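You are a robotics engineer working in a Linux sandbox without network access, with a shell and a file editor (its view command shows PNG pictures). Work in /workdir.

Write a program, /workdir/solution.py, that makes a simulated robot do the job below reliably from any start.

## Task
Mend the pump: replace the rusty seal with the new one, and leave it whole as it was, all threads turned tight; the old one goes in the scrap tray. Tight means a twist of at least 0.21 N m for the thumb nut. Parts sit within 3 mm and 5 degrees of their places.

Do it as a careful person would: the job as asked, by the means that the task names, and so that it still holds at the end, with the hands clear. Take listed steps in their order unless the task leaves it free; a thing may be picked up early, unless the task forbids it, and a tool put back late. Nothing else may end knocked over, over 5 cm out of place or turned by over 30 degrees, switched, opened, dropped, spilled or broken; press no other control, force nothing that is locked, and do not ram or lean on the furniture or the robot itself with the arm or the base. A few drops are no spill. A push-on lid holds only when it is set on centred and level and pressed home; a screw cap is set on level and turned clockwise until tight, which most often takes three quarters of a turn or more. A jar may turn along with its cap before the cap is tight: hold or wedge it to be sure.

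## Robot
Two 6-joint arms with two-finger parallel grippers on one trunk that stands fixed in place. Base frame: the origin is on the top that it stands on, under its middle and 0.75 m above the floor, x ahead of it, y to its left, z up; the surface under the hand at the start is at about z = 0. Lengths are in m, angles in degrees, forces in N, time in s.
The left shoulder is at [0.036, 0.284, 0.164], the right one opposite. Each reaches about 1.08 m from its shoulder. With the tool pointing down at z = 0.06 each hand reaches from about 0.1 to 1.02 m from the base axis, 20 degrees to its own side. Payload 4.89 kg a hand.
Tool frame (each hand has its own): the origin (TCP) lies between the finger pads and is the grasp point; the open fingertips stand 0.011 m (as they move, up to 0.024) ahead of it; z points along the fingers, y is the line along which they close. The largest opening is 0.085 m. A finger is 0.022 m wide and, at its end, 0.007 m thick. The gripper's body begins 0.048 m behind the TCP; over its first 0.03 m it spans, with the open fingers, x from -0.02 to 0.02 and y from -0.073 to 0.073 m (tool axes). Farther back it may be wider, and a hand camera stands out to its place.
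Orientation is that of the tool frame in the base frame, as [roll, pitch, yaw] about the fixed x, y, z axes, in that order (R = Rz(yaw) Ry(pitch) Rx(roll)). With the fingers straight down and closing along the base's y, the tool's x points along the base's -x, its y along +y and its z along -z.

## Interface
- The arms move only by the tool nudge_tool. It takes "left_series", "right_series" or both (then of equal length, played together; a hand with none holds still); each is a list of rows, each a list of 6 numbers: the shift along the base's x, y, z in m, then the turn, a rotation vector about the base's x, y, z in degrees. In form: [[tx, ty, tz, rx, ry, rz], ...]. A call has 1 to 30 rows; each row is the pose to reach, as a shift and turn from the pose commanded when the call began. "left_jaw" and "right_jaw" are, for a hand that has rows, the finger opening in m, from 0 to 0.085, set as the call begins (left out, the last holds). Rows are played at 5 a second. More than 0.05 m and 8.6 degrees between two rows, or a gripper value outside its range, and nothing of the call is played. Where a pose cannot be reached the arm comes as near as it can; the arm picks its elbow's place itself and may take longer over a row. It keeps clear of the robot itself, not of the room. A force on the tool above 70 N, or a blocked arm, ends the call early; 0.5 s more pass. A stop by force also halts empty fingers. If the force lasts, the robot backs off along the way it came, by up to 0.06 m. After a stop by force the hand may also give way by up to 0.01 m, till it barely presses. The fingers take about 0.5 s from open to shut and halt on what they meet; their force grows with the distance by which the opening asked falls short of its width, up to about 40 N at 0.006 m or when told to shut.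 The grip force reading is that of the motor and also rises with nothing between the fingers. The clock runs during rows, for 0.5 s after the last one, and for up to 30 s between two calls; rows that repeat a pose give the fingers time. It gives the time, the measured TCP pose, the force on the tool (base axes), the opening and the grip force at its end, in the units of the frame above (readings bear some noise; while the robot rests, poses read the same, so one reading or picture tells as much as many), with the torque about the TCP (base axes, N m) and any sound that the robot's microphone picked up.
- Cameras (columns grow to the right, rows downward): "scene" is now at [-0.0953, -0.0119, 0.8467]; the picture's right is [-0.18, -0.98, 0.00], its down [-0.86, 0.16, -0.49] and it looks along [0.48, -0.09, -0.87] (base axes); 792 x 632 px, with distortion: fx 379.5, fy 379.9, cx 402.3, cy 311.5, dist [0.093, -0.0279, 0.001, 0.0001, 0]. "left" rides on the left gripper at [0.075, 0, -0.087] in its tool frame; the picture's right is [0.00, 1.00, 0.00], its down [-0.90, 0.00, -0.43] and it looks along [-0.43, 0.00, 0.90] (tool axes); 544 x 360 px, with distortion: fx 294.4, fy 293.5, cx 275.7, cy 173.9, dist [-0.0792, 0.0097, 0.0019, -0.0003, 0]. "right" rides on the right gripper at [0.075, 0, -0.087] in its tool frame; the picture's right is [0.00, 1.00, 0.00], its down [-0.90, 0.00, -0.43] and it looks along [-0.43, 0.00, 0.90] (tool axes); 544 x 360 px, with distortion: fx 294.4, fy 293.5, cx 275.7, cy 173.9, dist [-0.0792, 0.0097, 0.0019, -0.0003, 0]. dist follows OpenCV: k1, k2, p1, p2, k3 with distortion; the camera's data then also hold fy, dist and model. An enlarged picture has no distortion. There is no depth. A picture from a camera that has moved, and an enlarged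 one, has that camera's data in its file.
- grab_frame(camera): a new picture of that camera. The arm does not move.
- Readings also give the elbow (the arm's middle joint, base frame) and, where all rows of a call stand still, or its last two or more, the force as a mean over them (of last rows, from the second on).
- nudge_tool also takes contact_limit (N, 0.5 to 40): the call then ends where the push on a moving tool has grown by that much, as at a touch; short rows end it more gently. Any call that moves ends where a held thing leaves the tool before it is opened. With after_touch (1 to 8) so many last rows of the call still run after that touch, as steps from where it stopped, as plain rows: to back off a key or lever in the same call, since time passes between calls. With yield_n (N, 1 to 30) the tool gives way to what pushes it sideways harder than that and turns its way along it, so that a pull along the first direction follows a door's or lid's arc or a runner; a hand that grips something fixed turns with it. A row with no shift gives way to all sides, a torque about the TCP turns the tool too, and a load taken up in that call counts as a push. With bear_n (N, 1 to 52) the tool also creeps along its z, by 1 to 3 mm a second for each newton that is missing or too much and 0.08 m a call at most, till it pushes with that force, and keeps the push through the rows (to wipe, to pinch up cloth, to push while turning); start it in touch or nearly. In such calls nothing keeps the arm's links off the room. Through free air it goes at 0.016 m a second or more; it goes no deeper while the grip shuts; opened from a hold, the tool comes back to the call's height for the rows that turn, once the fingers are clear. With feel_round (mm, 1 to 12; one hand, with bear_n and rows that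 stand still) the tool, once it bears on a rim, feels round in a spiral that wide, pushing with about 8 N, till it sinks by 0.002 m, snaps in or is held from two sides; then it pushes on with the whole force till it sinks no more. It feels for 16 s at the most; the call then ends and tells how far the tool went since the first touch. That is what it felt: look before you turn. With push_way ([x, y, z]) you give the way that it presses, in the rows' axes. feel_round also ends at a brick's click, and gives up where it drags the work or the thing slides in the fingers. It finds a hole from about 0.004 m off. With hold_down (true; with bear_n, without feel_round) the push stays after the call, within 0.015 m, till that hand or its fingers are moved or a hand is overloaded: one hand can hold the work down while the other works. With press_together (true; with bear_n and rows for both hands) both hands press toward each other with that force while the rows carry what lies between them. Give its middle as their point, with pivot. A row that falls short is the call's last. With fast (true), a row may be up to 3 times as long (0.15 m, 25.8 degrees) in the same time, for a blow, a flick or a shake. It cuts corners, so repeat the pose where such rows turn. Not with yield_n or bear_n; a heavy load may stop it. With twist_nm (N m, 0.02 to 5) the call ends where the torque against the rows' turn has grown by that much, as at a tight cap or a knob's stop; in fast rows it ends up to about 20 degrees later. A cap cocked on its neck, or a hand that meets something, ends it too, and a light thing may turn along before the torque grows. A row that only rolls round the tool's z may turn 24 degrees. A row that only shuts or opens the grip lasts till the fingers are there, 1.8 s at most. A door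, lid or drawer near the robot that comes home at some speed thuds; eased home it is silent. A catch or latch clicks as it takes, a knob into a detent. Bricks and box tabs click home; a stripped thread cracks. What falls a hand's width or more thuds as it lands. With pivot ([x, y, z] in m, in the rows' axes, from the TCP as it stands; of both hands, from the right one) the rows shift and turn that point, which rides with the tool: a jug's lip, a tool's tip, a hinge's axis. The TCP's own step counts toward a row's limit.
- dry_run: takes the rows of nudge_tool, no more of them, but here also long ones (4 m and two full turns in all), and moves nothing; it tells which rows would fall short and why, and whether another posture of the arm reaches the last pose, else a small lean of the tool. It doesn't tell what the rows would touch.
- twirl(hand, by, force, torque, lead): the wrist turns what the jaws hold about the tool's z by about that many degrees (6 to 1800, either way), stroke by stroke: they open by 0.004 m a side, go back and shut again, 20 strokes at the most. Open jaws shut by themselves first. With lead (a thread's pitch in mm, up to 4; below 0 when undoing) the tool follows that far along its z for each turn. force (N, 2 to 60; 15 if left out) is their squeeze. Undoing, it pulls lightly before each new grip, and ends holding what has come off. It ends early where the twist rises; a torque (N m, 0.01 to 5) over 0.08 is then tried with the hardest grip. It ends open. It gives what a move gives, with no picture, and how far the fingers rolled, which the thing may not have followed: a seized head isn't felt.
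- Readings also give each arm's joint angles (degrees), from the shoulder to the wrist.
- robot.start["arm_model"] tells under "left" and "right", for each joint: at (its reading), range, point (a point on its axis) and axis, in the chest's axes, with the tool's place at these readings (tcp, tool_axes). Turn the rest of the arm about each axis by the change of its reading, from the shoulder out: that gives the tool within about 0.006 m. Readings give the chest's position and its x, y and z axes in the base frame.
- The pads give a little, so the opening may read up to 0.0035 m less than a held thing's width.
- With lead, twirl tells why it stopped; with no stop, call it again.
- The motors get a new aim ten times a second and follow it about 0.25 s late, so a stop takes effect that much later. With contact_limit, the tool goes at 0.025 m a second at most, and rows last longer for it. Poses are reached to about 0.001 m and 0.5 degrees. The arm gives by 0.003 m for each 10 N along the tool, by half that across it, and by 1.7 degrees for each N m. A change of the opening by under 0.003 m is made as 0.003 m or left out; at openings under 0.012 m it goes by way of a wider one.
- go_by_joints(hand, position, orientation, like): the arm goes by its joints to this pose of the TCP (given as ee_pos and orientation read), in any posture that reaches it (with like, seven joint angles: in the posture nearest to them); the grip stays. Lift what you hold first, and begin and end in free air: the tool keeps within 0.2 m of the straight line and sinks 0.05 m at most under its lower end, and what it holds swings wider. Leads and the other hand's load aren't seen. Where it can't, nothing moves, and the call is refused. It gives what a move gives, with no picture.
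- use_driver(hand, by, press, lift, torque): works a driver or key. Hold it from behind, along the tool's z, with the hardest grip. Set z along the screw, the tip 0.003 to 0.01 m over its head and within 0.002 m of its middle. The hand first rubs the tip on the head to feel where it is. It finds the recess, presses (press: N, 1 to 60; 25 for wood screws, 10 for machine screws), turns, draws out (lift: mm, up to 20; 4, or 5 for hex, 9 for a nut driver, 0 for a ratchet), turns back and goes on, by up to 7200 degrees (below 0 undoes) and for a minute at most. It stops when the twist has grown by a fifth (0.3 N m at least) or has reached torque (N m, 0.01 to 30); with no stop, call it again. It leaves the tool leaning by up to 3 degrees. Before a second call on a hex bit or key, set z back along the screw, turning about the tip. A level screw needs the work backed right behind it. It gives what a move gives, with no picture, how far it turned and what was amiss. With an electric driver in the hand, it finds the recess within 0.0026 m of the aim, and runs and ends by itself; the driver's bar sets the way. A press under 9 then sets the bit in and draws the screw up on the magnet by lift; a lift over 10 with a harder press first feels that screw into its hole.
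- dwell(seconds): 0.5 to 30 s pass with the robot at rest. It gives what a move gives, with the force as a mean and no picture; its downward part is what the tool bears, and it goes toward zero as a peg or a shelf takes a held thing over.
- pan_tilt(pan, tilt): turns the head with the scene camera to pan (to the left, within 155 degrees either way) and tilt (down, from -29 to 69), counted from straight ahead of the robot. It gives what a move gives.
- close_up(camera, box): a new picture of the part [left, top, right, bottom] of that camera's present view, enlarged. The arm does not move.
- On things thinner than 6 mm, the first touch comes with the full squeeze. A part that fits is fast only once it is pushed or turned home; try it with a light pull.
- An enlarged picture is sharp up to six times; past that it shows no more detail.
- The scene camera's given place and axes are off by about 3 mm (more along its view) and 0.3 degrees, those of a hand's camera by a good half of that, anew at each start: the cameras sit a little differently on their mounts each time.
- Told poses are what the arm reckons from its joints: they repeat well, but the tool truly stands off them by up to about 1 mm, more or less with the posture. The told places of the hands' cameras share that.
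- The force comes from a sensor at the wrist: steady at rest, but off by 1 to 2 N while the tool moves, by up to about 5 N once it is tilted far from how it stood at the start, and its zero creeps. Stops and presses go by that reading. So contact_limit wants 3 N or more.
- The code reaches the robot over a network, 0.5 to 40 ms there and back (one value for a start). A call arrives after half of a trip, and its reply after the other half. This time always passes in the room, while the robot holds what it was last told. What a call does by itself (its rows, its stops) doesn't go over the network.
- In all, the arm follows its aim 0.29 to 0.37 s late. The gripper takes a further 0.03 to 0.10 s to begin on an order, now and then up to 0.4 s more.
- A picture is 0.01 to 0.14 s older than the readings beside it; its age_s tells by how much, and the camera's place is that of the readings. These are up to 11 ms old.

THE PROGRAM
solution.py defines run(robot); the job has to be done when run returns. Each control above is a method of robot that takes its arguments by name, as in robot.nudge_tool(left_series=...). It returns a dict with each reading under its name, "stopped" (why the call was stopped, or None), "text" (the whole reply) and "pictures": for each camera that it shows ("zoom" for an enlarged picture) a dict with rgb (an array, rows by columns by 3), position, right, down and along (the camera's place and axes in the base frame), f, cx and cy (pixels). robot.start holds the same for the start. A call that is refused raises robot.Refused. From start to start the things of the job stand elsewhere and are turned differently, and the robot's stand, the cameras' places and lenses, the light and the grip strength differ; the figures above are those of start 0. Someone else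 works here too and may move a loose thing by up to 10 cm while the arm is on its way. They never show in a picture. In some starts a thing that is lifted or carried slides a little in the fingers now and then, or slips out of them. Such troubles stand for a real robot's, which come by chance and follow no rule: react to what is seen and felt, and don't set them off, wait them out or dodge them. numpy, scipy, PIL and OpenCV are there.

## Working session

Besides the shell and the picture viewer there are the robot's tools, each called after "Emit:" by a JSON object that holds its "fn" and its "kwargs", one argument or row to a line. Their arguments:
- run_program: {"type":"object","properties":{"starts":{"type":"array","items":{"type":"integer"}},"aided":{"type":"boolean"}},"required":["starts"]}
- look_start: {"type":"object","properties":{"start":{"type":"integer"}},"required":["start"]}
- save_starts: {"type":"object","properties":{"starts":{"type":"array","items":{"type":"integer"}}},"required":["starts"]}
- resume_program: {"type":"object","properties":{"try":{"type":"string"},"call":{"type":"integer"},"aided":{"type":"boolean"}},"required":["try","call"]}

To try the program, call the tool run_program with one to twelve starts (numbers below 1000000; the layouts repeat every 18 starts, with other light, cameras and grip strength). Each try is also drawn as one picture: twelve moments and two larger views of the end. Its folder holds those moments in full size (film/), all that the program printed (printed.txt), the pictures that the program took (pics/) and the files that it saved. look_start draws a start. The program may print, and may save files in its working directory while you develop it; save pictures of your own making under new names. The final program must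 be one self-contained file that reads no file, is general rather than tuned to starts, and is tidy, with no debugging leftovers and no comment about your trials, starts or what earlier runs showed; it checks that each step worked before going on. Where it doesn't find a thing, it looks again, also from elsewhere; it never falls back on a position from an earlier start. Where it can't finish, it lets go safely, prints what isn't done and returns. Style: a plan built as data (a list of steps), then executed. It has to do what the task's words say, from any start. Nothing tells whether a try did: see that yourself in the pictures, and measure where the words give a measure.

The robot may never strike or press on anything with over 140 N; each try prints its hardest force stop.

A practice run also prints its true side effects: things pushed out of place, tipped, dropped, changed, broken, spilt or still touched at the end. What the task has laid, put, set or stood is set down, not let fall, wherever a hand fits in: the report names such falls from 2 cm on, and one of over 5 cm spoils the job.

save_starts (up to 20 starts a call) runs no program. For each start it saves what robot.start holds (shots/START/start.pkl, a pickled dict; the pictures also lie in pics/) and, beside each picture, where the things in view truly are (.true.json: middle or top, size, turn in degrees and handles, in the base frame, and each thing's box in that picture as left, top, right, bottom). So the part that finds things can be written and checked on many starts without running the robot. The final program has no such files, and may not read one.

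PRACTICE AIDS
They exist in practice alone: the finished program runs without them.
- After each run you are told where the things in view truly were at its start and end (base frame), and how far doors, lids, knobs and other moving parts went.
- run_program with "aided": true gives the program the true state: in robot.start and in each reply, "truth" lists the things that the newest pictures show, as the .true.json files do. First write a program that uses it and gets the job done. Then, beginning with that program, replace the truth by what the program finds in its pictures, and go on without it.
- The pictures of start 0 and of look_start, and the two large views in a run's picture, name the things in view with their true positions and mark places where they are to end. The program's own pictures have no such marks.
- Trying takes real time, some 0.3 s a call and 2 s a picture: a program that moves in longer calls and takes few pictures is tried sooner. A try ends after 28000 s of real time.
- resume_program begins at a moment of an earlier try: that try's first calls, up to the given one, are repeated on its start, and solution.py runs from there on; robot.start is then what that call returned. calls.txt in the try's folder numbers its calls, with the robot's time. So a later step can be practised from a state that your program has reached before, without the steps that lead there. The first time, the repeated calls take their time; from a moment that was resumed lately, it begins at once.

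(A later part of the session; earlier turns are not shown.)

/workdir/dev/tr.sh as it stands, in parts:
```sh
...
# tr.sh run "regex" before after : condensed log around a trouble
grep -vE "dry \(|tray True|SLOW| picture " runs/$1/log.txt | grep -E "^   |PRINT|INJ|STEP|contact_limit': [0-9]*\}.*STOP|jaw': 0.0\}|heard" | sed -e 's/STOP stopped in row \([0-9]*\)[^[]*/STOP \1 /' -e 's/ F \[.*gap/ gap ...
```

Emit:
{"fn": "run_program", "kwargs": {
  "starts": [500,501,502,503,504,505,506,507,508,509,510,511],
  "aided": true
}}

```text
start 500: the program ran to its end; ended at 1550 s after 1198 calls; force stops 0; side effects: pump nut2 on the floor; picture: runs/018_start500/film.png
truly, at the start (base frame, m): new seal middle [-0.002, -0.194, 0.006], turned -136.0 degrees; pump cover middle [0.154, 0.0, 0.176], turned -90.0 degrees; shaft cap middle [0.145, 0.0, 0.165], turned -90.0 degrees; thumb nut middle [0.207, 0.0, 0.169], turned -90.0 degrees; thumb nut middle [0.114, 0.054, 0.169], turned -90.0 degrees; thumb nut middle [0.114, -0.054, 0.169], turned -90.0 degrees; pump scrap top [0.205, -0.174, 0.004], turned 66.0 degrees; spares box middle [0.505, -0.44, 0.035], turned -96.0 degrees
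truly, at the end (base frame, m): impeller middle [0.145, 0.0, 0.147], turned -111.0 degrees; diffuser plate middle [0.145, 0.001, 0.158], turned -91.0 degrees; pump cover middle [0.154, 0.0, 0.176], turned -90.0 degrees; shaft cap middle [0.219, 0.023, 0.007], turned -97.0 degrees; thumb nut middle [0.37, -0.099, 0.008], turned -112.0 degrees; thumb nut middle [0.346, -0.162, 0.008], turned -138.0 degrees; rusty seal middle [0.2, -0.18, 0.01], turned 137.0 degrees; pump scrap top [0.204, -0.168, 0.004], turned 68.0 degrees; scrap tray middle [0.204, -0.168, 0.014], turned 68.0 degrees
SKIP unscrew nut 3: the nut 3 was not found
take off the cover: the arm stopped (stopped in row 3 (right hand): the held thing left th
take off the cover: the fingers could not get about the cover
take out the diffuser: the arm stopped (a pose was out of reach)
pull off the shaft cap: the fingers could not get about the shaft cap
SKIP pull off the shaft cap: the fingers could not get about the shaft cap
The pump is mended.

start 501: the program ran to its end; ended at 1899 s after 1325 calls; force stops 0; side effects: none; picture: runs/018_start501/film.png
truly, at the start (base frame, m): new seal middle [0.216, -0.006, 0.006], turned 140.0 degrees; pump cover middle [0.204, 0.15, 0.176], turned -90.0 degrees; thumb nut middle [0.164, 0.204, 0.169], turned -90.0 degrees; thumb nut middle [0.164, 0.096, 0.169], turned -90.0 degrees; pump scrap top [0.077, -0.146, 0.004], turned -166.0 degrees; leaflet middle [0.427, 0.461, 0.133], turned -73.0 degrees
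truly, at the end (base frame, m): new seal middle [0.458, -0.186, 0.006], turned 69.0 degrees; diffuser plate middle [0.196, 0.15, 0.158], turned -70.0 degrees; pump cover middle [0.204, 0.15, 0.176], turned -90.0 degrees; shaft cap middle [0.195, 0.15, 0.165], turned -65.0 degrees; thumb nut middle [0.37, -0.098, 0.008], turned -112.0 degrees; thumb nut middle [0.323, -0.146, 0.008], turned -136.0 degrees; thumb nut middle [0.394, -0.162, 0.008], turned -137.0 degrees; pump scrap top [0.077, -0.146, 0.004], turned -166.0 degrees
take out the diffuser: the diffuser is not where it was
put the rusty seal in the scrap tray: the fingers could not get about the rusty seal
SKIP put the rusty seal in the scrap tray: the fingers could not get about the rusty seal
fit the new seal: the new seal did not go into its place
SKIP fit the new seal: the new seal did not go into its place
press on the shaft cap: the shaft cap is not where it was
The pump is mended.

start 502: the program ran to its end; ended at 2212 s after 1614 calls; force stops 1, the hardest at 70 N; side effects: none; picture: runs/018_start502/film.png
truly, at the start (base frame, m): new seal middle [0.072, 0.093, 0.006], turned 169.0 degrees; pump cover middle [0.204, 0.05, 0.176], turned -90.0 degrees; thumb nut middle [0.257, 0.05, 0.169], turned -90.0 degrees; thumb nut middle [0.164, 0.104, 0.169], turned -90.0 degrees; thumb nut middle [0.164, -0.004, 0.169], turned -90.0 degrees; leaflet middle [0.423, 0.215, 0.133], turned -92.0 degrees
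truly, at the end (base frame, m): impeller middle [0.196, 0.05, 0.147], turned 106.0 degrees; diffuser plate middle [0.194, 0.05, 0.158], turned -89.0 degrees; pump cover middle [0.482, -0.171, 0.022], turned -98.0 degrees; shaft cap middle [0.242, 0.048, 0.164], turned 82.0 degrees; thumb nut middle [0.176, -0.241, 0.012], turned -53.0 degrees; thumb nut middle [0.37, -0.098, 0.008], turned -136.0 degrees; thumb nut middle [0.322, -0.146, 0.008], turned -112.0 degrees; spares box middle [0.555, -0.39, 0.035], turned -96.0 degrees; scrap tray middle [0.203, -0.279, 0.014], turned -89.0 degrees; spare pump motor middle [0.196, 0.039, 0.09], turned -90.0 degrees; leaflet middle [0.423, 0.215, 0.133], turned -92.0 degrees
SKIP unscrew nut 1: the nut 1 was not found
unscrew nut 3: the arm stopped (stopped in row 5 (right hand): the force on the tool passe
pull off the shaft cap: the fingers could not get about the shaft cap
SKIP pull off the shaft cap: the fingers could not get about the shaft cap
fit the impeller: the impeller is not where it was
fit the cover: the cover did not go into its place
SKIP fit the cover: the cover did not go into its place
: raise RuntimeError('dev: gave up')
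                                                   ^^^^^^^^^^^^^^^^^^^^^^^^^^^^^^^^^^
RuntimeError: dev: gave up

start 503: the program ran to its end; ended at 2224 s after 1740 calls; force stops 0; side effects: none; picture: runs/018_start503/film.png
truly, at the start (base frame, m): new seal middle [0.271, -0.1, 0.006], turned -28.0 degrees; diffuser plate middle [0.195, 0.1, 0.158], turned -90.0 degrees; pump cover middle [0.204, 0.1, 0.176], turned -90.0 degrees; thumb nut middle [0.257, 0.1, 0.169], turned -90.0 degrees; thumb nut middle [0.164, 0.154, 0.169], turned -90.0 degrees; thumb nut middle [0.164, 0.046, 0.169], turned -90.0 degrees; pump scrap top [0.205, -0.23, 0.004], turned -90.0 degrees; spares box middle [0.555, -0.34, 0.035], turned -96.0 degrees; leaflet middle [0.442, 0.392, 0.133], turned -103.0 degrees
truly, at the end (base frame, m): new seal middle [0.195, 0.1, 0.131], turned -20.0 degrees; diffuser plate middle [0.195, 0.1, 0.158], turned -96.0 degrees; pump cover middle [0.204, 0.1, 0.176], turned -90.0 degrees; shaft cap middle [0.195, 0.1, 0.165], turned -99.0 degrees; thumb nut middle [0.173, -0.276, 0.012], turned -92.0 degrees; thumb nut middle [0.368, -0.098, 0.008], turned -21.0 degrees; rusty seal middle [0.206, -0.244, 0.01], turned 135.0 degrees; pump scrap top [0.203, -0.246, 0.004], turned -93.0 degrees; scrap tray middle [0.203, -0.246, 0.014], turned -93.0 degrees
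SKIP unscrew nut 1: the nut 1 was not found
SKIP unscrew nut 2: the nut 2 was not found
pull off the shaft cap: the shaft cap did not come between the fingers
The pump is mended.

start 504: the program ran to its end; ended at 1637 s after 1394 calls; force stops 0; side effects: none; picture: runs/018_start504/film.png
truly, at the start (base frame, m): new seal middle [0.097, -0.118, 0.006], turned -12.0 degrees; pump cover middle [0.154, 0.1, 0.176], turned -90.0 degrees; thumb nut middle [0.207, 0.1, 0.169], turned -90.0 degrees; thumb nut middle [0.114, 0.154, 0.169], turned -90.0 degrees; thumb nut middle [0.114, 0.046, 0.169], turned -90.0 degrees; pump scrap top [0.155, -0.23, 0.004], turned -90.0 degrees; spares box middle [0.505, -0.34, 0.035], turned -96.0 degrees; leaflet middle [0.357, 0.308, 0.133], turned -88.0 degrees
truly, at the end (base frame, m): diffuser plate middle [0.146, 0.1, 0.158], turned 134.0 degrees; pump cover middle [0.154, 0.1, 0.176], turned -90.0 degrees; shaft cap middle [0.145, 0.1, 0.165], turned -90.0 degrees; thumb nut middle [0.126, -0.195, 0.012], turned -113.0 degrees; thumb nut middle [0.369, -0.098, 0.008], turned -67.0 degrees; thumb nut middle [0.434, -0.114, 0.008], turned -142.0 degrees; rusty seal middle [0.158, -0.229, 0.01], turned -129.0 degrees; pump scrap top [0.155, -0.23, 0.004], turned -90.0 degrees; spares box middle [0.505, -0.34, 0.035], turned -96.0 degrees
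SKIP unscrew nut 1: the nut 1 was not found
take out the diffuser: the diffuser is stuck
The pump is mended.

start 505: the program ran to its end; ended at 1941 s after 1369 calls; force stops 0; side effects: none; picture: runs/018_start505/film.png
truly, at the start (base frame, m): new seal middle [0.258, -0.127, 0.006], turned 113.0 degrees; pump cover middle [0.204, 0.05, 0.176], turned -90.0 degrees; shaft cap middle [0.195, 0.05, 0.165], turned -90.0 degrees; thumb nut middle [0.257, 0.05, 0.169], turned -90.0 degrees; thumb nut middle [0.164, 0.104, 0.169], turned -90.0 degrees; thumb nut middle [0.164, -0.004, 0.169], turned -90.0 degrees; pump scrap top [0.205, -0.28, 0.004], turned -90.0 degrees; leaflet middle [0.43, 0.355, 0.133], turned -91.0 degrees; spare pump motor middle [0.196, 0.039, 0.09], turned -90.0 degrees; spares box middle [0.555, -0.39, 0.035], turned -96.0 degrees
truly, at the end (base frame, m): diffuser plate middle [0.195, 0.05, 0.158], turned 36.0 degrees; pump cover middle [0.204, 0.05, 0.176], turned -90.0 degrees; shaft cap middle [0.195, 0.05, 0.165], turned -90.0 degrees; thumb nut middle [0.37, -0.098, 0.008], turned -112.0 degrees; thumb nut middle [0.322, -0.146, 0.008], turned -136.0 degrees; thumb nut middle [0.394, -0.162, 0.008], turned -113.0 degrees; pump scrap top [0.205, -0.28, 0.004], turned -90.0 degrees
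take out the diffuser: the diffuser is not where it was
put the rusty seal in the scrap tray: the arm stopped (stopped in row 3 (right hand): the 
SKIP put the rusty seal in the scrap tray: the rusty seal was not found
fit the new seal: the new seal did not go into its place
The pump is mended.

start 506: the program ran to its end; ended at 2068 s after 1361 calls; force stops 2, the hardest at 82 N; side effects: none; picture: runs/018_start506/film.png
truly, at the start (base frame, m): new seal middle [0.088, 0.171, 0.006], turned -123.0 degrees; pump cover middle [0.204, 0.1, 0.176], turned -90.0 degrees; thumb nut middle [0.257, 0.1, 0.169], turned -90.0 degrees; thumb nut middle [0.164, 0.154, 0.169], turned -90.0 degrees; thumb nut middle [0.164, 0.046, 0.169], turned -90.0 degrees; pump scrap top [0.167, -0.083, 0.004], turned -124.0 degrees; leaflet middle [0.422, 0.36, 0.133], turned -94.0 degrees; spare pump motor middle [0.196, 0.089, 0.09], turned -90.0 degrees
truly, at the end (base frame, m): impeller middle [0.195, 0.1, 0.147], turned -89.0 degrees; diffuser plate middle [0.465, -0.097, 0.011], turned -78.0 degrees; pump cover middle [0.377, -0.344, 0.022], turned 176.0 degrees; shaft cap middle [0.167, 0.101, 0.147], turned -78.0 degrees; thumb nut middle [0.369, -0.098, 0.008], turned -112.0 degrees; thumb nut middle [0.393, -0.162, 0.008], turned -112.0 degrees; rusty seal middle [0.182, -0.094, 0.01], turned 6.0 degrees; pump scrap top [0.167, -0.083, 0.004], turned -123.0 degrees; spares box middle [0.555, -0.34, 0.035], turned -96.0 degrees; scrap tray middle [0.167, -0.083, 0.014], turned -123.0 degrees; spare pump motor middle [0.196, 0.089, 0.09], turned -90.0 degrees
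take off the cover: the arm stopped (stopped in row 3 (right hand): the held thing left th
take off the cover: the fingers could not get about the cover
SKIP take off the cover: the fingers could not get about the cover
take out the diffuser: the arm stopped (stopped in row 3 (right hand): the force on the to
take out the diffuser: the diffuser is not where it was
pull off the shaft cap: the fingers could not get about the shaft cap
SKIP pull off the shaft cap: the fingers could not get about the shaft cap
fit the diffuser: the diffuser did not go into its place
SKIP fit the diffuser: the diffuser did not go into its place
: raise RuntimeError('dev: gave up')
                                                   ^^^^^^^^^^^^^^^^^^^^^^^^^^^^^^^^^^
RuntimeError: dev: gave up

start 507: the program ran to its end; ended at 1751 s after 1340 calls; force stops 0; side effects: none; picture: runs/018_start507/film.png
truly, at the start (base frame, m): new seal middle [0.344, 0.208, 0.006], turned 106.0 degrees; pump cover middle [0.204, 0.15, 0.176], turned -90.0 degrees; thumb nut middle [0.257, 0.15, 0.169], turned -90.0 degrees; thumb nut middle [0.164, 0.204, 0.169], turned -90.0 degrees; thumb nut middle [0.164, 0.096, 0.169], turned -90.0 degrees; pump scrap top [0.089, -0.119, 0.004], turned 14.0 degrees; leaflet middle [0.5, 0.313, 0.133], turned -89.0 degrees; spare pump motor middle [0.196, 0.139, 0.09], turned -90.0 degrees
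truly, at the end (base frame, m): new seal middle [0.195, 0.15, 0.131], turned 94.0 degrees; diffuser plate middle [0.195, 0.15, 0.158], turned -144.0 degrees; pump cover middle [0.19, 0.142, 0.176], turned 150.0 degrees; shaft cap middle [0.195, 0.15, 0.165], turned -90.0 degrees; thumb nut middle [0.058, -0.157, 0.012], turned -113.0 degrees; thumb nut middle [0.37, -0.098, 0.008], turned -136.0 degrees; thumb nut middle [0.325, -0.127, 0.008], turned -140.0 degrees
SKIP unscrew nut 1: the nut 1 was not found
take off the cover: the arm stopped (stopped in row 3 (right hand): the held thing left th
take out the diffuser: the diffuser is not where it was
take out the diffuser: the arm stopped (a pose was out of reach)
fit the new seal: the new seal is not where it was
The pump is mended.

start 508: the program ran to its end; ended at 421 s after 222 calls; force stops 0; side effects: none; picture: runs/018_start508/film.png
truly, at the start (base frame, m): new seal middle [0.258, -0.096, 0.006], turned 155.0 degrees; diffuser plate middle [0.195, 0.1, 0.158], turned -90.0 degrees; pump cover middle [0.204, 0.1, 0.176], turned -90.0 degrees; shaft cap middle [0.195, 0.1, 0.165], turned -90.0 degrees; thumb nut middle [0.257, 0.1, 0.169], turned -90.0 degrees; thumb nut middle [0.164, 0.154, 0.169], turned -90.0 degrees; thumb nut middle [0.164, 0.046, 0.169], turned -90.0 degrees; pump scrap top [0.205, -0.23, 0.004], turned -90.0 degrees; leaflet middle [0.466, 0.287, 0.133], turned -71.0 degrees; spares box middle [0.555, -0.34, 0.035], turned -96.0 degrees
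truly, at the end (base frame, m): new seal middle [0.258, -0.096, 0.006], turned 155.0 degrees; diffuser plate middle [0.195, 0.1, 0.158], turned -90.0 degrees; pump cover middle [0.204, 0.1, 0.176], turned -90.0 degrees; shaft cap middle [0.195, 0.1, 0.165], turned -90.0 degrees; thumb nut middle [0.174, -0.261, 0.012], turned -82.0 degrees; thumb nut middle [0.164, 0.154, 0.169], turned -90.0 degrees; thumb nut middle [0.164, 0.046, 0.169], turned -90.0 degrees; pump scrap top [0.203, -0.23, 0.004], turned -91.0 degrees
SKIP unscrew nut 1: the nut 1 was not found
unscrew nut 2: there is no clear way for the arm
SKIP unscrew nut 2: there is no clear way for the arm
unscrew nut 3: there is no clear way for the arm
SKIP unscrew nut 3: there is no clear way for the arm
: raise RuntimeError('dev: gave up')
                                                   ^^^^^^^^^^^^^^^^^^^^^^^^^^^^^^^^^^
RuntimeError: dev: gave up

start 509: the program ran to its end; ended at 1658 s after 1226 calls; force stops 1, the hardest at 70 N; side effects: none; picture: runs/018_start509/film.png
truly, at the start (base frame, m): new seal middle [0.031, -0.206, 0.006], turned -1.0 degrees; diffuser plate middle [0.195, 0.1, 0.158], turned -90.0 degrees; pump cover middle [0.204, 0.1, 0.176], turned -90.0 degrees; shaft cap middle [0.195, 0.1, 0.165], turned -90.0 degrees; thumb nut middle [0.257, 0.1, 0.169], turned -90.0 degrees; thumb nut middle [0.164, 0.154, 0.169], turned -90.0 degrees; thumb nut middle [0.164, 0.046, 0.169], turned -90.0 degrees; pump scrap top [0.215, -0.095, 0.004], turned -32.0 degrees; leaflet middle [0.467, 0.293, 0.133], turned -88.0 degrees; spares box middle [0.555, -0.34, 0.035], turned -96.0 degrees
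truly, at the end (base frame, m): diffuser plate middle [0.196, 0.1, 0.158], turned -103.0 degrees; pump cover middle [0.191, 0.092, 0.176], turned 150.0 degrees; shaft cap middle [0.362, -0.256, 0.01], turned 97.0 degrees; thumb nut middle [0.262, -0.094, 0.012], turned -112.0 degrees; thumb nut middle [0.371, -0.097, 0.008], turned -137.0 degrees; thumb nut middle [0.323, -0.145, 0.008], turned -112.0 degrees; rusty seal middle [0.219, -0.094, 0.01], turned -151.0 degrees; pump scrap top [0.215, -0.095, 0.004], turned -32.0 degrees
SKIP unscrew nut 1: the nut 1 was not found
unscrew nut 3: the arm stopped (stopped in row 4 (right hand): the force on the tool passe
take off the cover: the arm stopped (stopped in row 2 (right hand): the held thing left th
take out the diffuser: the arm stopped (a pose was out of reach)
pull off the shaft cap: the fingers could not get about the shaft cap
SKIP pull off the shaft cap: the fingers could not get about the shaft cap
take out the impeller: the impeller is not where it was
The pump is mended.

start 510: the program ran to its end; ended at 1208 s after 904 calls; force stops 0; side effects: none; picture: runs/018_start510/film.png
truly, at the start (base frame, m): new seal middle [0.265, -0.06, 0.006], turned 152.0 degrees; diffuser plate middle [0.195, 0.1, 0.158], turned -90.0 degrees; pump cover middle [0.204, 0.1, 0.176], turned -90.0 degrees; shaft cap middle [0.195, 0.1, 0.165], turned -90.0 degrees; thumb nut middle [0.257, 0.1, 0.169], turned -90.0 degrees; thumb nut middle [0.164, 0.154, 0.169], turned -90.0 degrees; thumb nut middle [0.164, 0.046, 0.169], turned -90.0 degrees; pump scrap top [0.205, -0.23, 0.004], turned -90.0 degrees; leaflet middle [0.454, 0.359, 0.133], turned -92.0 degrees
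truly, at the end (base frame, m): diffuser plate middle [0.195, 0.1, 0.158], turned -16.0 degrees; pump cover middle [0.204, 0.1, 0.176], turned -90.0 degrees; shaft cap middle [0.195, 0.1, 0.165], turned -90.0 degrees; thumb nut middle [0.371, -0.098, 0.008], turned -112.0 degrees; thumb nut middle [0.323, -0.146, 0.008], turned -113.0 degrees; thumb nut middle [0.395, -0.163, 0.008], turned -112.0 degrees; rusty seal middle [0.222, -0.23, 0.01], turned -90.0 degrees; pump scrap top [0.205, -0.23, 0.004], turned -90.0 degrees; scrap tray middle [0.205, -0.23, 0.014], turned -90.0 degrees
fit the new seal: the new seal is not where it was
The pump is mended.

start 511: the program ran to its end; ended at 2685 s after 2007 calls; force stops 0; side effects: none; picture: runs/018_start511/film.png
truly, at the start (base frame, m): new seal middle [0.064, -0.064, 0.006], turned 81.0 degrees; diffuser plate middle [0.195, 0.1, 0.158], turned -90.0 degrees; pump cover middle [0.204, 0.1, 0.176], turned -90.0 degrees; shaft cap middle [0.195, 0.1, 0.165], turned -90.0 degrees; thumb nut middle [0.257, 0.1, 0.169], turned -90.0 degrees; thumb nut middle [0.164, 0.154, 0.169], turned -90.0 degrees; thumb nut middle [0.164, 0.046, 0.169], turned -90.0 degrees; pump scrap top [0.205, -0.23, 0.004], turned -90.0 degrees; leaflet middle [0.46, 0.359, 0.133], turned -75.0 degrees; spares box middle [0.555, -0.34, 0.035], turned -96.0 degrees
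truly, at the end (base frame, m): new seal middle [0.195, 0.1, 0.131], turned 97.0 degrees; impeller middle [0.29, -0.058, 0.01], turned 112.0 degrees; diffuser plate middle [0.409, -0.186, 0.011], turned -90.0 degrees; pump cover middle [0.479, -0.051, 0.022], turned 164.0 degrees; shaft cap middle [0.173, 0.114, 0.135], turned -78.0 degrees; thumb nut middle [0.369, -0.099, 0.008], turned -113.0 degrees; thumb nut middle [0.094, -0.003, 0.013], turned 112.0 degrees; thumb nut middle [0.322, -0.146, 0.008], turned -112.0 degrees; rusty seal middle [0.225, -0.23, 0.01], turned -31.0 degrees; pump scrap top [0.205, -0.23, 0.004], turned -90.0 degrees; spare pump motor middle [0.196, 0.089, 0.09], turned -90.0 degrees; scrap tray middle [0.205, -0.23, 0.014], turned -90.0 degrees; spares box middle [0.555, -0.34, 0.035], turned -96.0 degrees; leaflet middle [0.46, 0.359, 0.133], turned -75.0 degrees
unscrew nut 3: the nut 3 is not where it was
SKIP unscrew nut 3: the nut 3 was not found
pull off the shaft cap: the fingers could not get about the shaft cap
SKIP pull off the shaft cap: the fingers could not get about the shaft cap
take out the impeller: the impeller is not where it was
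fit the impeller: the impeller did not go into its place
SKIP fit the impeller: the impeller did not go into its place
: raise RuntimeError('dev: gave up')
                                                   ^^^^^^^^^^^^^^^^^^^^^^^^^^^^^^^^^^
RuntimeError: dev: gave up
```

```bash
cd /workdir; python dev/drops.py 018 2>&1 | sed -e 's/pump [0-9]* [0-9.-]* //' | cut -c1-210
```

```text
== 500
  nut 3 at [68.4 18.8 133.8] tilt 45 ->  TRUE [0.346 -0.162 0.008] tilt 0 ['SKIP']
  cover at [224.6 -439.6 115.8] tilt 100 -> [315.9 -384.5 43.5] tilt 179.7 TRUE [0.405 -0.334 0.025] tilt 136 ['the fingers could not get about ', 'the held thing left the tool; the commanded pose is now the me
  shaft cap at [161.3 14.9 173.3] tilt 45 -> [158.9 18.3 148.1] tilt 68.2 TRUE [0.166 0.018 0.151] tilt 62 ['SKIP', 'the fingers could not get about ']
  impeller at [274.0 -328.2 112.1] tilt 100 -> [155.2 -266.1 0.0] tilt 0.0 TRUE [0.155 -0.266 0.01] tilt 0 []
  rusty seal at [148.9 20.7 171.3] tilt 0 -> [149.1 20.5 125.2] tilt 0.8 TRUE [0.149 0.02 0.131] tilt 0 []
== 501
  diffuser at [380.0 -244.0 112.2] tilt 100 -> [372.3 -286.5 21.7] tilt 179.9 TRUE [0.372 -0.286 0.011] tilt 180 [' is not where it was']
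  shaft cap at [170.5 130.6 173.8] tilt 45 -> [173.2 130.5 148.6] tilt 64.6 TRUE [0.177 0.136 0.151] tilt 65 []
  impeller at [242.9 -231.5 112.7] tilt 100 -> [302.9 -198.7 19.6] tilt 179.6 TRUE [0.303 -0.199 0.01] tilt 180 []
  rusty seal at [184.1 173.5 175.6] tilt 60 -> [177.9 166.0 124.8] tilt 0.4 TRUE [0.178 0.166 0.131] tilt 0 ['SKIP', 'the fingers could not get about ']
== 502
  nut 1 at [173.3 -245.1 32.3] tilt 20 ->  TRUE [0.176 -0.241 0.012] tilt 0 ['SKIP']
  nut 2 at [48.1 -38.5 24.7] tilt 45 -> [47.0 -36.4 0.0] tilt 0.0 TRUE [0.047 -0.037 0.008] tilt 0 []
  cover at REAL -> [194.8 49.8 153.5] tilt 0.2 TRUE [0.204 0.049 0.176] tilt 0 []
  shaft cap at [215.1 65.8 174.0] tilt 45 -> [219.2 61.9 144.4] tilt 26.9 TRUE [0.217 0.064 0.15] tilt 27 ['SKIP', 'the fingers could not get about ']
  impeller at [404.1 -329.5 112.9] tilt 100 -> [395.7 -407.1 19.8] tilt 179.8 TRUE [0.395 -0.407 0.01] tilt 180 []
  rusty seal at [169.7 61.9 175.8] tilt 60 -> [174.3 58.1 125.1] tilt 0.1 TRUE [0.174 0.058 0.131] tilt 0 []
== 503
  nut 1 at [174.3 -272.4 32.0] tilt 20 ->  TRUE [0.173 -0.273 0.012] tilt 0 ['SKIP']
  nut 2 at [40.4 49.8 42.4] tilt 30 ->  TRUE [0.164 0.046 0.169] tilt 0 ['SKIP']
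  nut 3 at REAL -> [165.1 45.8 168.8] tilt 0.6 TRUE [0.164 0.046 0.177] tilt 0 []
  nut 3 at REAL -> [280.6 -35.4 0.0] tilt 0.0 TRUE [0.28 -0.035 0.008] tilt 0 []
  nut 3 at REAL -> [280.8 -35.8 0.0] tilt 0.0 TRUE [0.28 -0.035 0.008] tilt 0 []
  shaft cap at [211.2 115.8 174.0] tilt 45 -> [209.6 116.2 144.1] tilt 27.5 TRUE [0.212 0.116 0.15] tilt 25 [' did not come between the fingers']
  impeller at [185.5 -42.1 112.8] tilt 100 -> [276.7 -134.0 19.7] tilt 179.7 TRUE [0.276 -0.134 0.01] tilt 180 []
  rusty seal at [202.8 119.4 171.1] tilt 0 -> [202.7 119.1 124.9] tilt 1.2 TRUE [0.202 0.12 0.131] tilt 0 []
  diffuser at REAL -> [470.5 -99.5 0.0] tilt 0.0 TRUE [0.47 -0.099 0.011] tilt 0 []
== 504
  nut 1 at [126.8 -194.9 31.2] tilt 0 ->  TRUE [0.126 -0.195 0.012] tilt 0 ['SKIP']
  nut 2 at [46.1 47.8 103.8] tilt 45 -> [87.9 -11.9 0.0] tilt 0.0 TRUE [0.088 -0.012 0.008] tilt 0 []
  diffuser at [319.4 -389.0 112.9] tilt 100 -> [332.8 -464.9 21.6] tilt 179.8 TRUE [0.333 -0.465 0.011] tilt 180 [' is stuck']
  impeller at [253.6 -384.0 112.7] tilt 100 -> [310.0 -444.8 19.8] tilt 179.8 TRUE [0.31 -0.445 0.01] tilt 180 []
  rusty seal at [160.7 86.1 171.7] tilt 0 -> [160.7 86.0 124.9] tilt 0.6 TRUE [0.161 0.086 0.131] tilt 0 []
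== 505
  cover at [324.7 -392.9 116.3] tilt 100 -> [299.6 -419.8 42.4] tilt 135.9 TRUE [0.314 -0.42 0.024] tilt 136 []
  diffuser at [380.6 -419.4 112.0] tilt 100 -> [372.0 -466.9 21.9] tilt 179.9 TRUE [0.372 -0.467 0.011] tilt 180 [' is not where it was']
  impeller at [327.8 -338.8 112.9] tilt 100 -> [337.9 -466.8 20.1] tilt 179.8 TRUE [0.338 -0.467 0.01] tilt 180 []
  rusty seal at [198.6 70.6 178.5] tilt 80 ->  TRUE [0.219 0.053 0.131] tilt 180 ['SKIP', 'the held thing left the tool; the commanded pose is now the measured one)']
== 506
  nut 3 at [120.9 119.7 23.7] tilt 45 -> [123.5 119.8 0.0] tilt 0.0 TRUE [0.123 0.12 0.008] tilt 0 []
  cover at [375.2 -257.0 116.3] tilt 100 -> [391.2 -366.6 43.6] tilt 180.0  ['SKIP', 'the fingers could not get about ', 'the held thing left the tool; the commanded pose is now the measured one)']
  diffuser at [245.0 -263.6 111.9] tilt 100 -> [302.6 -241.9 22.0] tilt 179.9 TRUE [0.303 -0.242 0.011] tilt 180 [' is not where it was', 'the force on the tool passed its limit at 82 N (the readings are from a
  shaft cap at [170.8 110.2 170.8] tilt 0 -> [170.1 110.1 144.2] tilt 30.0 TRUE [0.169 0.107 0.15] tilt 32 ['SKIP', 'the fingers could not get about ']
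  rusty seal at [203.9 83.3 176.6] tilt 60 -> [196.7 77.0 125.1] tilt 1.0 TRUE [0.196 0.077 0.131] tilt 0 []
== 507
  nut 1 at [58.0 -157.0 31.8] tilt 0 ->  TRUE [0.058 -0.157 0.012] tilt 0 ['SKIP']
  cover at [288.5 -303.6 116.1] tilt 100 -> [361.1 -184.1 42.6] tilt 135.7 TRUE [0.348 -0.201 0.033] tilt 136 ['the held thing left the tool; the commanded pose is now the measured one)']
  diffuser at [181.0 -255.3 112.1] tilt 100 -> [245.7 -231.1 21.7] tilt 179.7 TRUE [0.246 -0.232 0.011] tilt 180 [' is not where it was', 'the arm stopped (a pose was out of reach)']
  impeller at [242.1 -271.8 113.2] tilt 100 -> [297.1 -174.1 20.0] tilt 179.7 TRUE [0.297 -0.174 0.01] tilt 180 []
== 508
  nut 1 at [170.1 -272.4 31.5] tilt 20 ->  TRUE [0.174 -0.261 0.012] tilt 0 ['SKIP']
== 509
  nut 1 at [261.2 -94.5 31.6] tilt 0 ->  TRUE [0.262 -0.094 0.012] tilt 0 ['SKIP']
  cover at [392.1 -272.3 116.2] tilt 100 -> [411.9 -420.5 42.6] tilt 135.8 TRUE [0.404 -0.401 0.033] tilt 136 ['the held thing left the tool; the commanded pose is now the measured one)']
  shaft cap at [206.3 76.3 174.0] tilt 45 -> [205.6 76.1 144.0] tilt 26.0 TRUE [0.208 0.079 0.15] tilt 30 ['SKIP', 'the fingers could not get about ']
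  impeller at [429.3 -321.9 112.9] tilt 100 -> [360.5 -390.3 20.3] tilt 179.7 TRUE [0.361 -0.391 0.01] tilt 180 []
== 510
  diffuser at REAL -> [193.7 99.5 146.8] tilt 0.1 TRUE [0.195 0.1 0.158] tilt 0 []
  diffuser at [387.8 -331.9 112.3] tilt 100 -> [379.6 -377.0 21.9] tilt 179.9 TRUE [0.38 -0.378 0.011] tilt 180 []
  impeller at [163.6 -36.2 112.7] tilt 100 -> [249.6 -73.8 19.8] tilt 179.2 TRUE [0.251 -0.074 0.01] tilt 180 []
== 511
  nut 2 at [49.6 41.8 104.1] tilt 45 -> [164.6 46.7 161.5] tilt 1.1 TRUE [0.094 -0.003 0.013] tilt 90 []
  cover at [375.9 -248.5 116.0] tilt 100 -> [379.2 -242.1 0.0] tilt 0.0 TRUE [0.376 -0.251 0.022] tilt 0 []
  shaft cap at [177.7 120.1 171.4] tilt 0 -> [177.0 117.2 142.9] tilt 21.6 TRUE [0.178 0.119 0.15] tilt 21 ['SKIP', 'the fingers could not get about ']
  impeller at [238.2 -368.0 112.7] tilt 100 -> [254.8 -485.2 19.7] tilt 179.5 TRUE [0.254 -0.484 0.01] tilt 180 []
  impeller at REAL -> [240.6 -79.2 0.0] tilt 0.0 TRUE [0.24 -0.08 0.01] tilt 0 [' did not go into its place', 'SKIP']
```

```bash
cd /workdir; for r in 502 509 506; do echo == $r; grep -B7 -A3 "force on the tool passe" runs/018_start$r/log.txt | grep -v "^PRINT" | sed -e 's/([0-9]*s) r nudge//' -e 's/, / /g' | cut -c1-230; done
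```

```text
== 502
  #541 t=747 n=16 {'right_jaw': 0.0} | p [0.1642 -0.0035 0.1963] o [179.9 0.0 45.8] F [0.6 1.1 -0.5] T [-0.15 0.07 0.01] gap 0.0261 42.0 q6 -168.0
  #542 t=748 n=2 {} | p [0.1642 -0.0035 0.1964] o [179.9 0.0 45.7] F [0.5 1.0 -0.5] T [-0.12 0.05 0.02] gap 0.0261 42.3 q6 -167.9
  #543 t=750 n=3 {} | p [0.1641 -0.0036 0.1986] o [179.9 0.0 45.7] F [0.6 0.6 -0.5] T [-0.09 0.07 0.01] gap 0.0261 42.1 q6 -167.9
  #544 t=752 n=10 {'contact_limit': 15} | p [0.1647 -0.0032 0.2485] o [179.9 0.0 45.7] F [0.3 1.0 -0.7] T [-0.13 0.02 0.0] gap 0.0261 41.5 q6 -167.9
   chose [121.5 2.8 97.4] yaw -140 lean 15 dry 248
  #547 t=759 n=22 {} | p [0.1273 0.0017 0.2491] o [-174.9 12.5 -117.2] F [0.8 0.3 -0.5] T [-0.05 0.07 0.01] gap 0.0261 41.4 q6 3.2
  #548 t=761 n=4 {} | p [0.1214 0.0029 0.2487] o [-180.0 15.1 -140.1] F [1.3 0.0 -1.2] T [-0.02 0.11 0.03] gap 0.0261 42.1 q6 26.9
  #549 t=762 n=5 {} | p [0.1217 0.0035 0.1185] o [-180.0 15.1 -140.1] F [0.7 -0.2 0.2] T [-0.05 0.1 0.03] gap 0.0261 42.0 q6 26.8 STOP stopped in row 5 (right hand): the force on the tool passed its limit at 70 N (the readings are
STEP unscrew nut 3
   chose [322.0 -146.0 27.0] yaw 180 lean 0 dry 250
  #552 t=764 n=5 {} | p [0.1215 0.0035 0.2432] o [-180.0 15.1 -140.1] F [0.9 0.4 -1.4] T [-0.04 0.06 0.01] gap 0.0261 42.1 q6 26.8
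== 509
  #433 t=679 n=16 {'right_jaw': 0.0} | p [0.1643 0.0456 0.1964] o [-179.8 -0.1 49.1] F [-0.3 -1.2 0.0] T [0.15 -0.05 0.0] gap 0.026 37.5 q6 -168.1
  #434 t=680 n=2 {} | p [0.1639 0.0455 0.1955] o [-179.8 -0.1 49.1] F [-0.4 -1.0 0.3] T [0.14 -0.06 0.0] gap 0.026 38.1 q6 -168.1
  #435 t=682 n=3 {} | p [0.1642 0.0454 0.1983] o [-179.8 -0.1 49.1] F [-0.2 -0.8 -0.8] T [0.1 -0.04 -0.02] gap 0.026 38.3 q6 -168.1
  #436 t=684 n=10 {'contact_limit': 15} | p [0.1643 0.0451 0.2483] o [-179.8 0.0 49.1] F [-0.7 -0.8 -0.3] T [0.11 -0.11 -0.02] gap 0.026 38.1 q6 -168.2
   chose [130.3 40.7 67.4] yaw -120 lean 15 dry 179
  #439 t=690 n=21 {} | p [0.132 0.0413 0.248] o [-177.9 14.3 -111.9] F [0.2 -1.5 -0.8] T [0.22 0.02 0.06] gap 0.026 37.3 q6 -2.8
  #440 t=691 n=2 {} | p [0.1306 0.0403 0.2489] o [179.9 15.2 -119.8] F [0.3 -1.1 -1.0] T [0.16 0.03 0.03] gap 0.026 37.8 q6 4.8
  #441 t=692 n=6 {} | p [0.1308 0.041 0.1805] o [-180.0 15.0 -120.4] F [-1.8 -3.4 3.9] T [0.15 -0.11 -0.01] gap 0.026 38.0 q6 5.5 STOP stopped in row 4 (right hand): the force on the tool passed its limit at 70 N (the readings are
STEP unscrew nut 3
   chose [322.0 -146.0 27.0] yaw 180 lean 0 dry 181
  #444 t=694 n=3 {} | p [0.1308 0.0411 0.2549] o [179.9 15.0 -120.3] F [0.6 -1.1 -1.5] T [0.17 0.05 0.04] gap 0.026 37.9 q6 5.4
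== 506
  #568 picture 96 close_up {'camera': 'right' 'box': [126 52 425 250]}
   confirm diffuser True [302.6 -241.9 22.0] tilt 179.9 yaw 38.2 share 0.80 n 743 col 0.96 
   chose [305.0 -245.9 20.5] yaw 120 lean 70 dry 188
  #571 t=954 n=19 {} | p [0.3518 -0.3269 0.113] o [179.6 -70.1 120.5] F [1.0 1.1 -0.4] T [0.06 0.0 0.25] gap 0.0849 0.0 q6 9.6
  #572 t=956 n=3 {'right_jaw': 0.085} | p [0.3505 -0.3249 0.0607] o [178.2 -67.9 121.9] F [-4.4 9.4 29.7] T [-0.96 -1.08 0.29] gap 0.0852 1.0 q6 10.2
  #573 picture 97 close_up {'camera': 'right' 'box': [156 80 395 238]}
   confirm diffuser True [303.2 -243.2 22.0] tilt 179.9 yaw 38.0 share 0.64 n 246 col 0.95 TRUE [0.303 -0.242 0.011] tilt 180 yaw -70.0
  #574 t=957 n=3 {} | p [0.3434 -0.3086 0.0569] o [176.8 -64.1 122.9] F [-1.0 2.7 6.7] T [0.06 -0.25 0.21] gap 0.0849 0.2 q6 12.3 STOP stopped in row 3 (right hand): the force on the tool passed its limit at 82 N (the readings are
  #577 t=959 n=7 {} | p [0.3433 -0.3103 0.2602] o [178.1 -65.5 121.5] F [0.9 0.9 -0.4] T [0.05 -0.01 0.19] gap 0.0849 0.0 q6 12.2
  #578 t=964 n=24 {} | p [0.1955 0.099 0.2595] o [179.9 -0.9 -115.5] F [1.0 0.9 -0.7] T [-0.12 0.12 -0.01] gap 0.0849 0.1 q6 -3.6
  #579 picture 98 close_up {'camera': 'right' 'box': [111 49 441 268]}
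--
  #586 t=980 n=16 {} | p [0.3525 -0.3294 0.2598] o [-179.7 -70.5 119.4] F [0.8 0.7 -0.5] T [0.08 -0.01 0.17] gap 0.0849 0.2 q6 9.7
  #587 t=982 n=7 {'right_jaw': 0.085} | p [0.3523 -0.3282 0.0551] o [179.5 -70.6 120.3] F [1.3 3.2 3.8] T [0.22 -0.18 0.29] gap 0.0852 0.7 q6 9.4
  #588 picture 100 close_up {'camera': 'right' 'box': [155 78 395 236]}
   confirm diffuser True [303.7 -243.3 22.0] tilt 179.9 yaw 37.9 share 0.64 n 244 col 0.93 TRUE [0.303 -0.242 0.011] tilt 180 yaw -70.0
  #589 t=984 n=3 {} | p [0.3297 -0.2864 0.0465] o [176.1 -65.4 122.8] F [5.2 -11.2 61.1] T [-1.87 -2.22 -0.15] gap 0.0855 2.4 q6 12.6
  #590 picture 101 close_up {'camera': 'right' 'box': [122 94 421 292]}
   confirm diffuser True [303.5 -243.0 22.0] tilt 179.9 yaw 37.8 share 0.50 n 246 col 0.96 TRUE [0.303 -0.242 0.011] tilt 180 yaw -70.0
  #591 t=985 n=11 {'contact_limit': 6} | p [0.3277 -0.2817 0.0442] o [174.4 -63.0 123.8] F [-0.8 2.2 4.3] T [0.07 -0.1 0.18] gap 0.0849 0.1 q6 13.6 STOP stopped in row 3 (right hand): the force on the tool passed its limit at 76 N
  #592 t=986 n=3 {} | p [0.3531 -0.3303 0.0555] o [-178.5 -71.8 118.8] F [0.2 3.2 2.4] T [0.19 -0.13 0.24] gap 0.0849 0.4 q6 9.3
  #595 t=988 n=7 {} | p [0.3534 -0.331 0.2604] o [-177.9 -71.6 118.0] F [1.0 0.9 -0.5] T [0.09 -0.02 0.23] gap 0.0849 0.0 q6 9.6
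```

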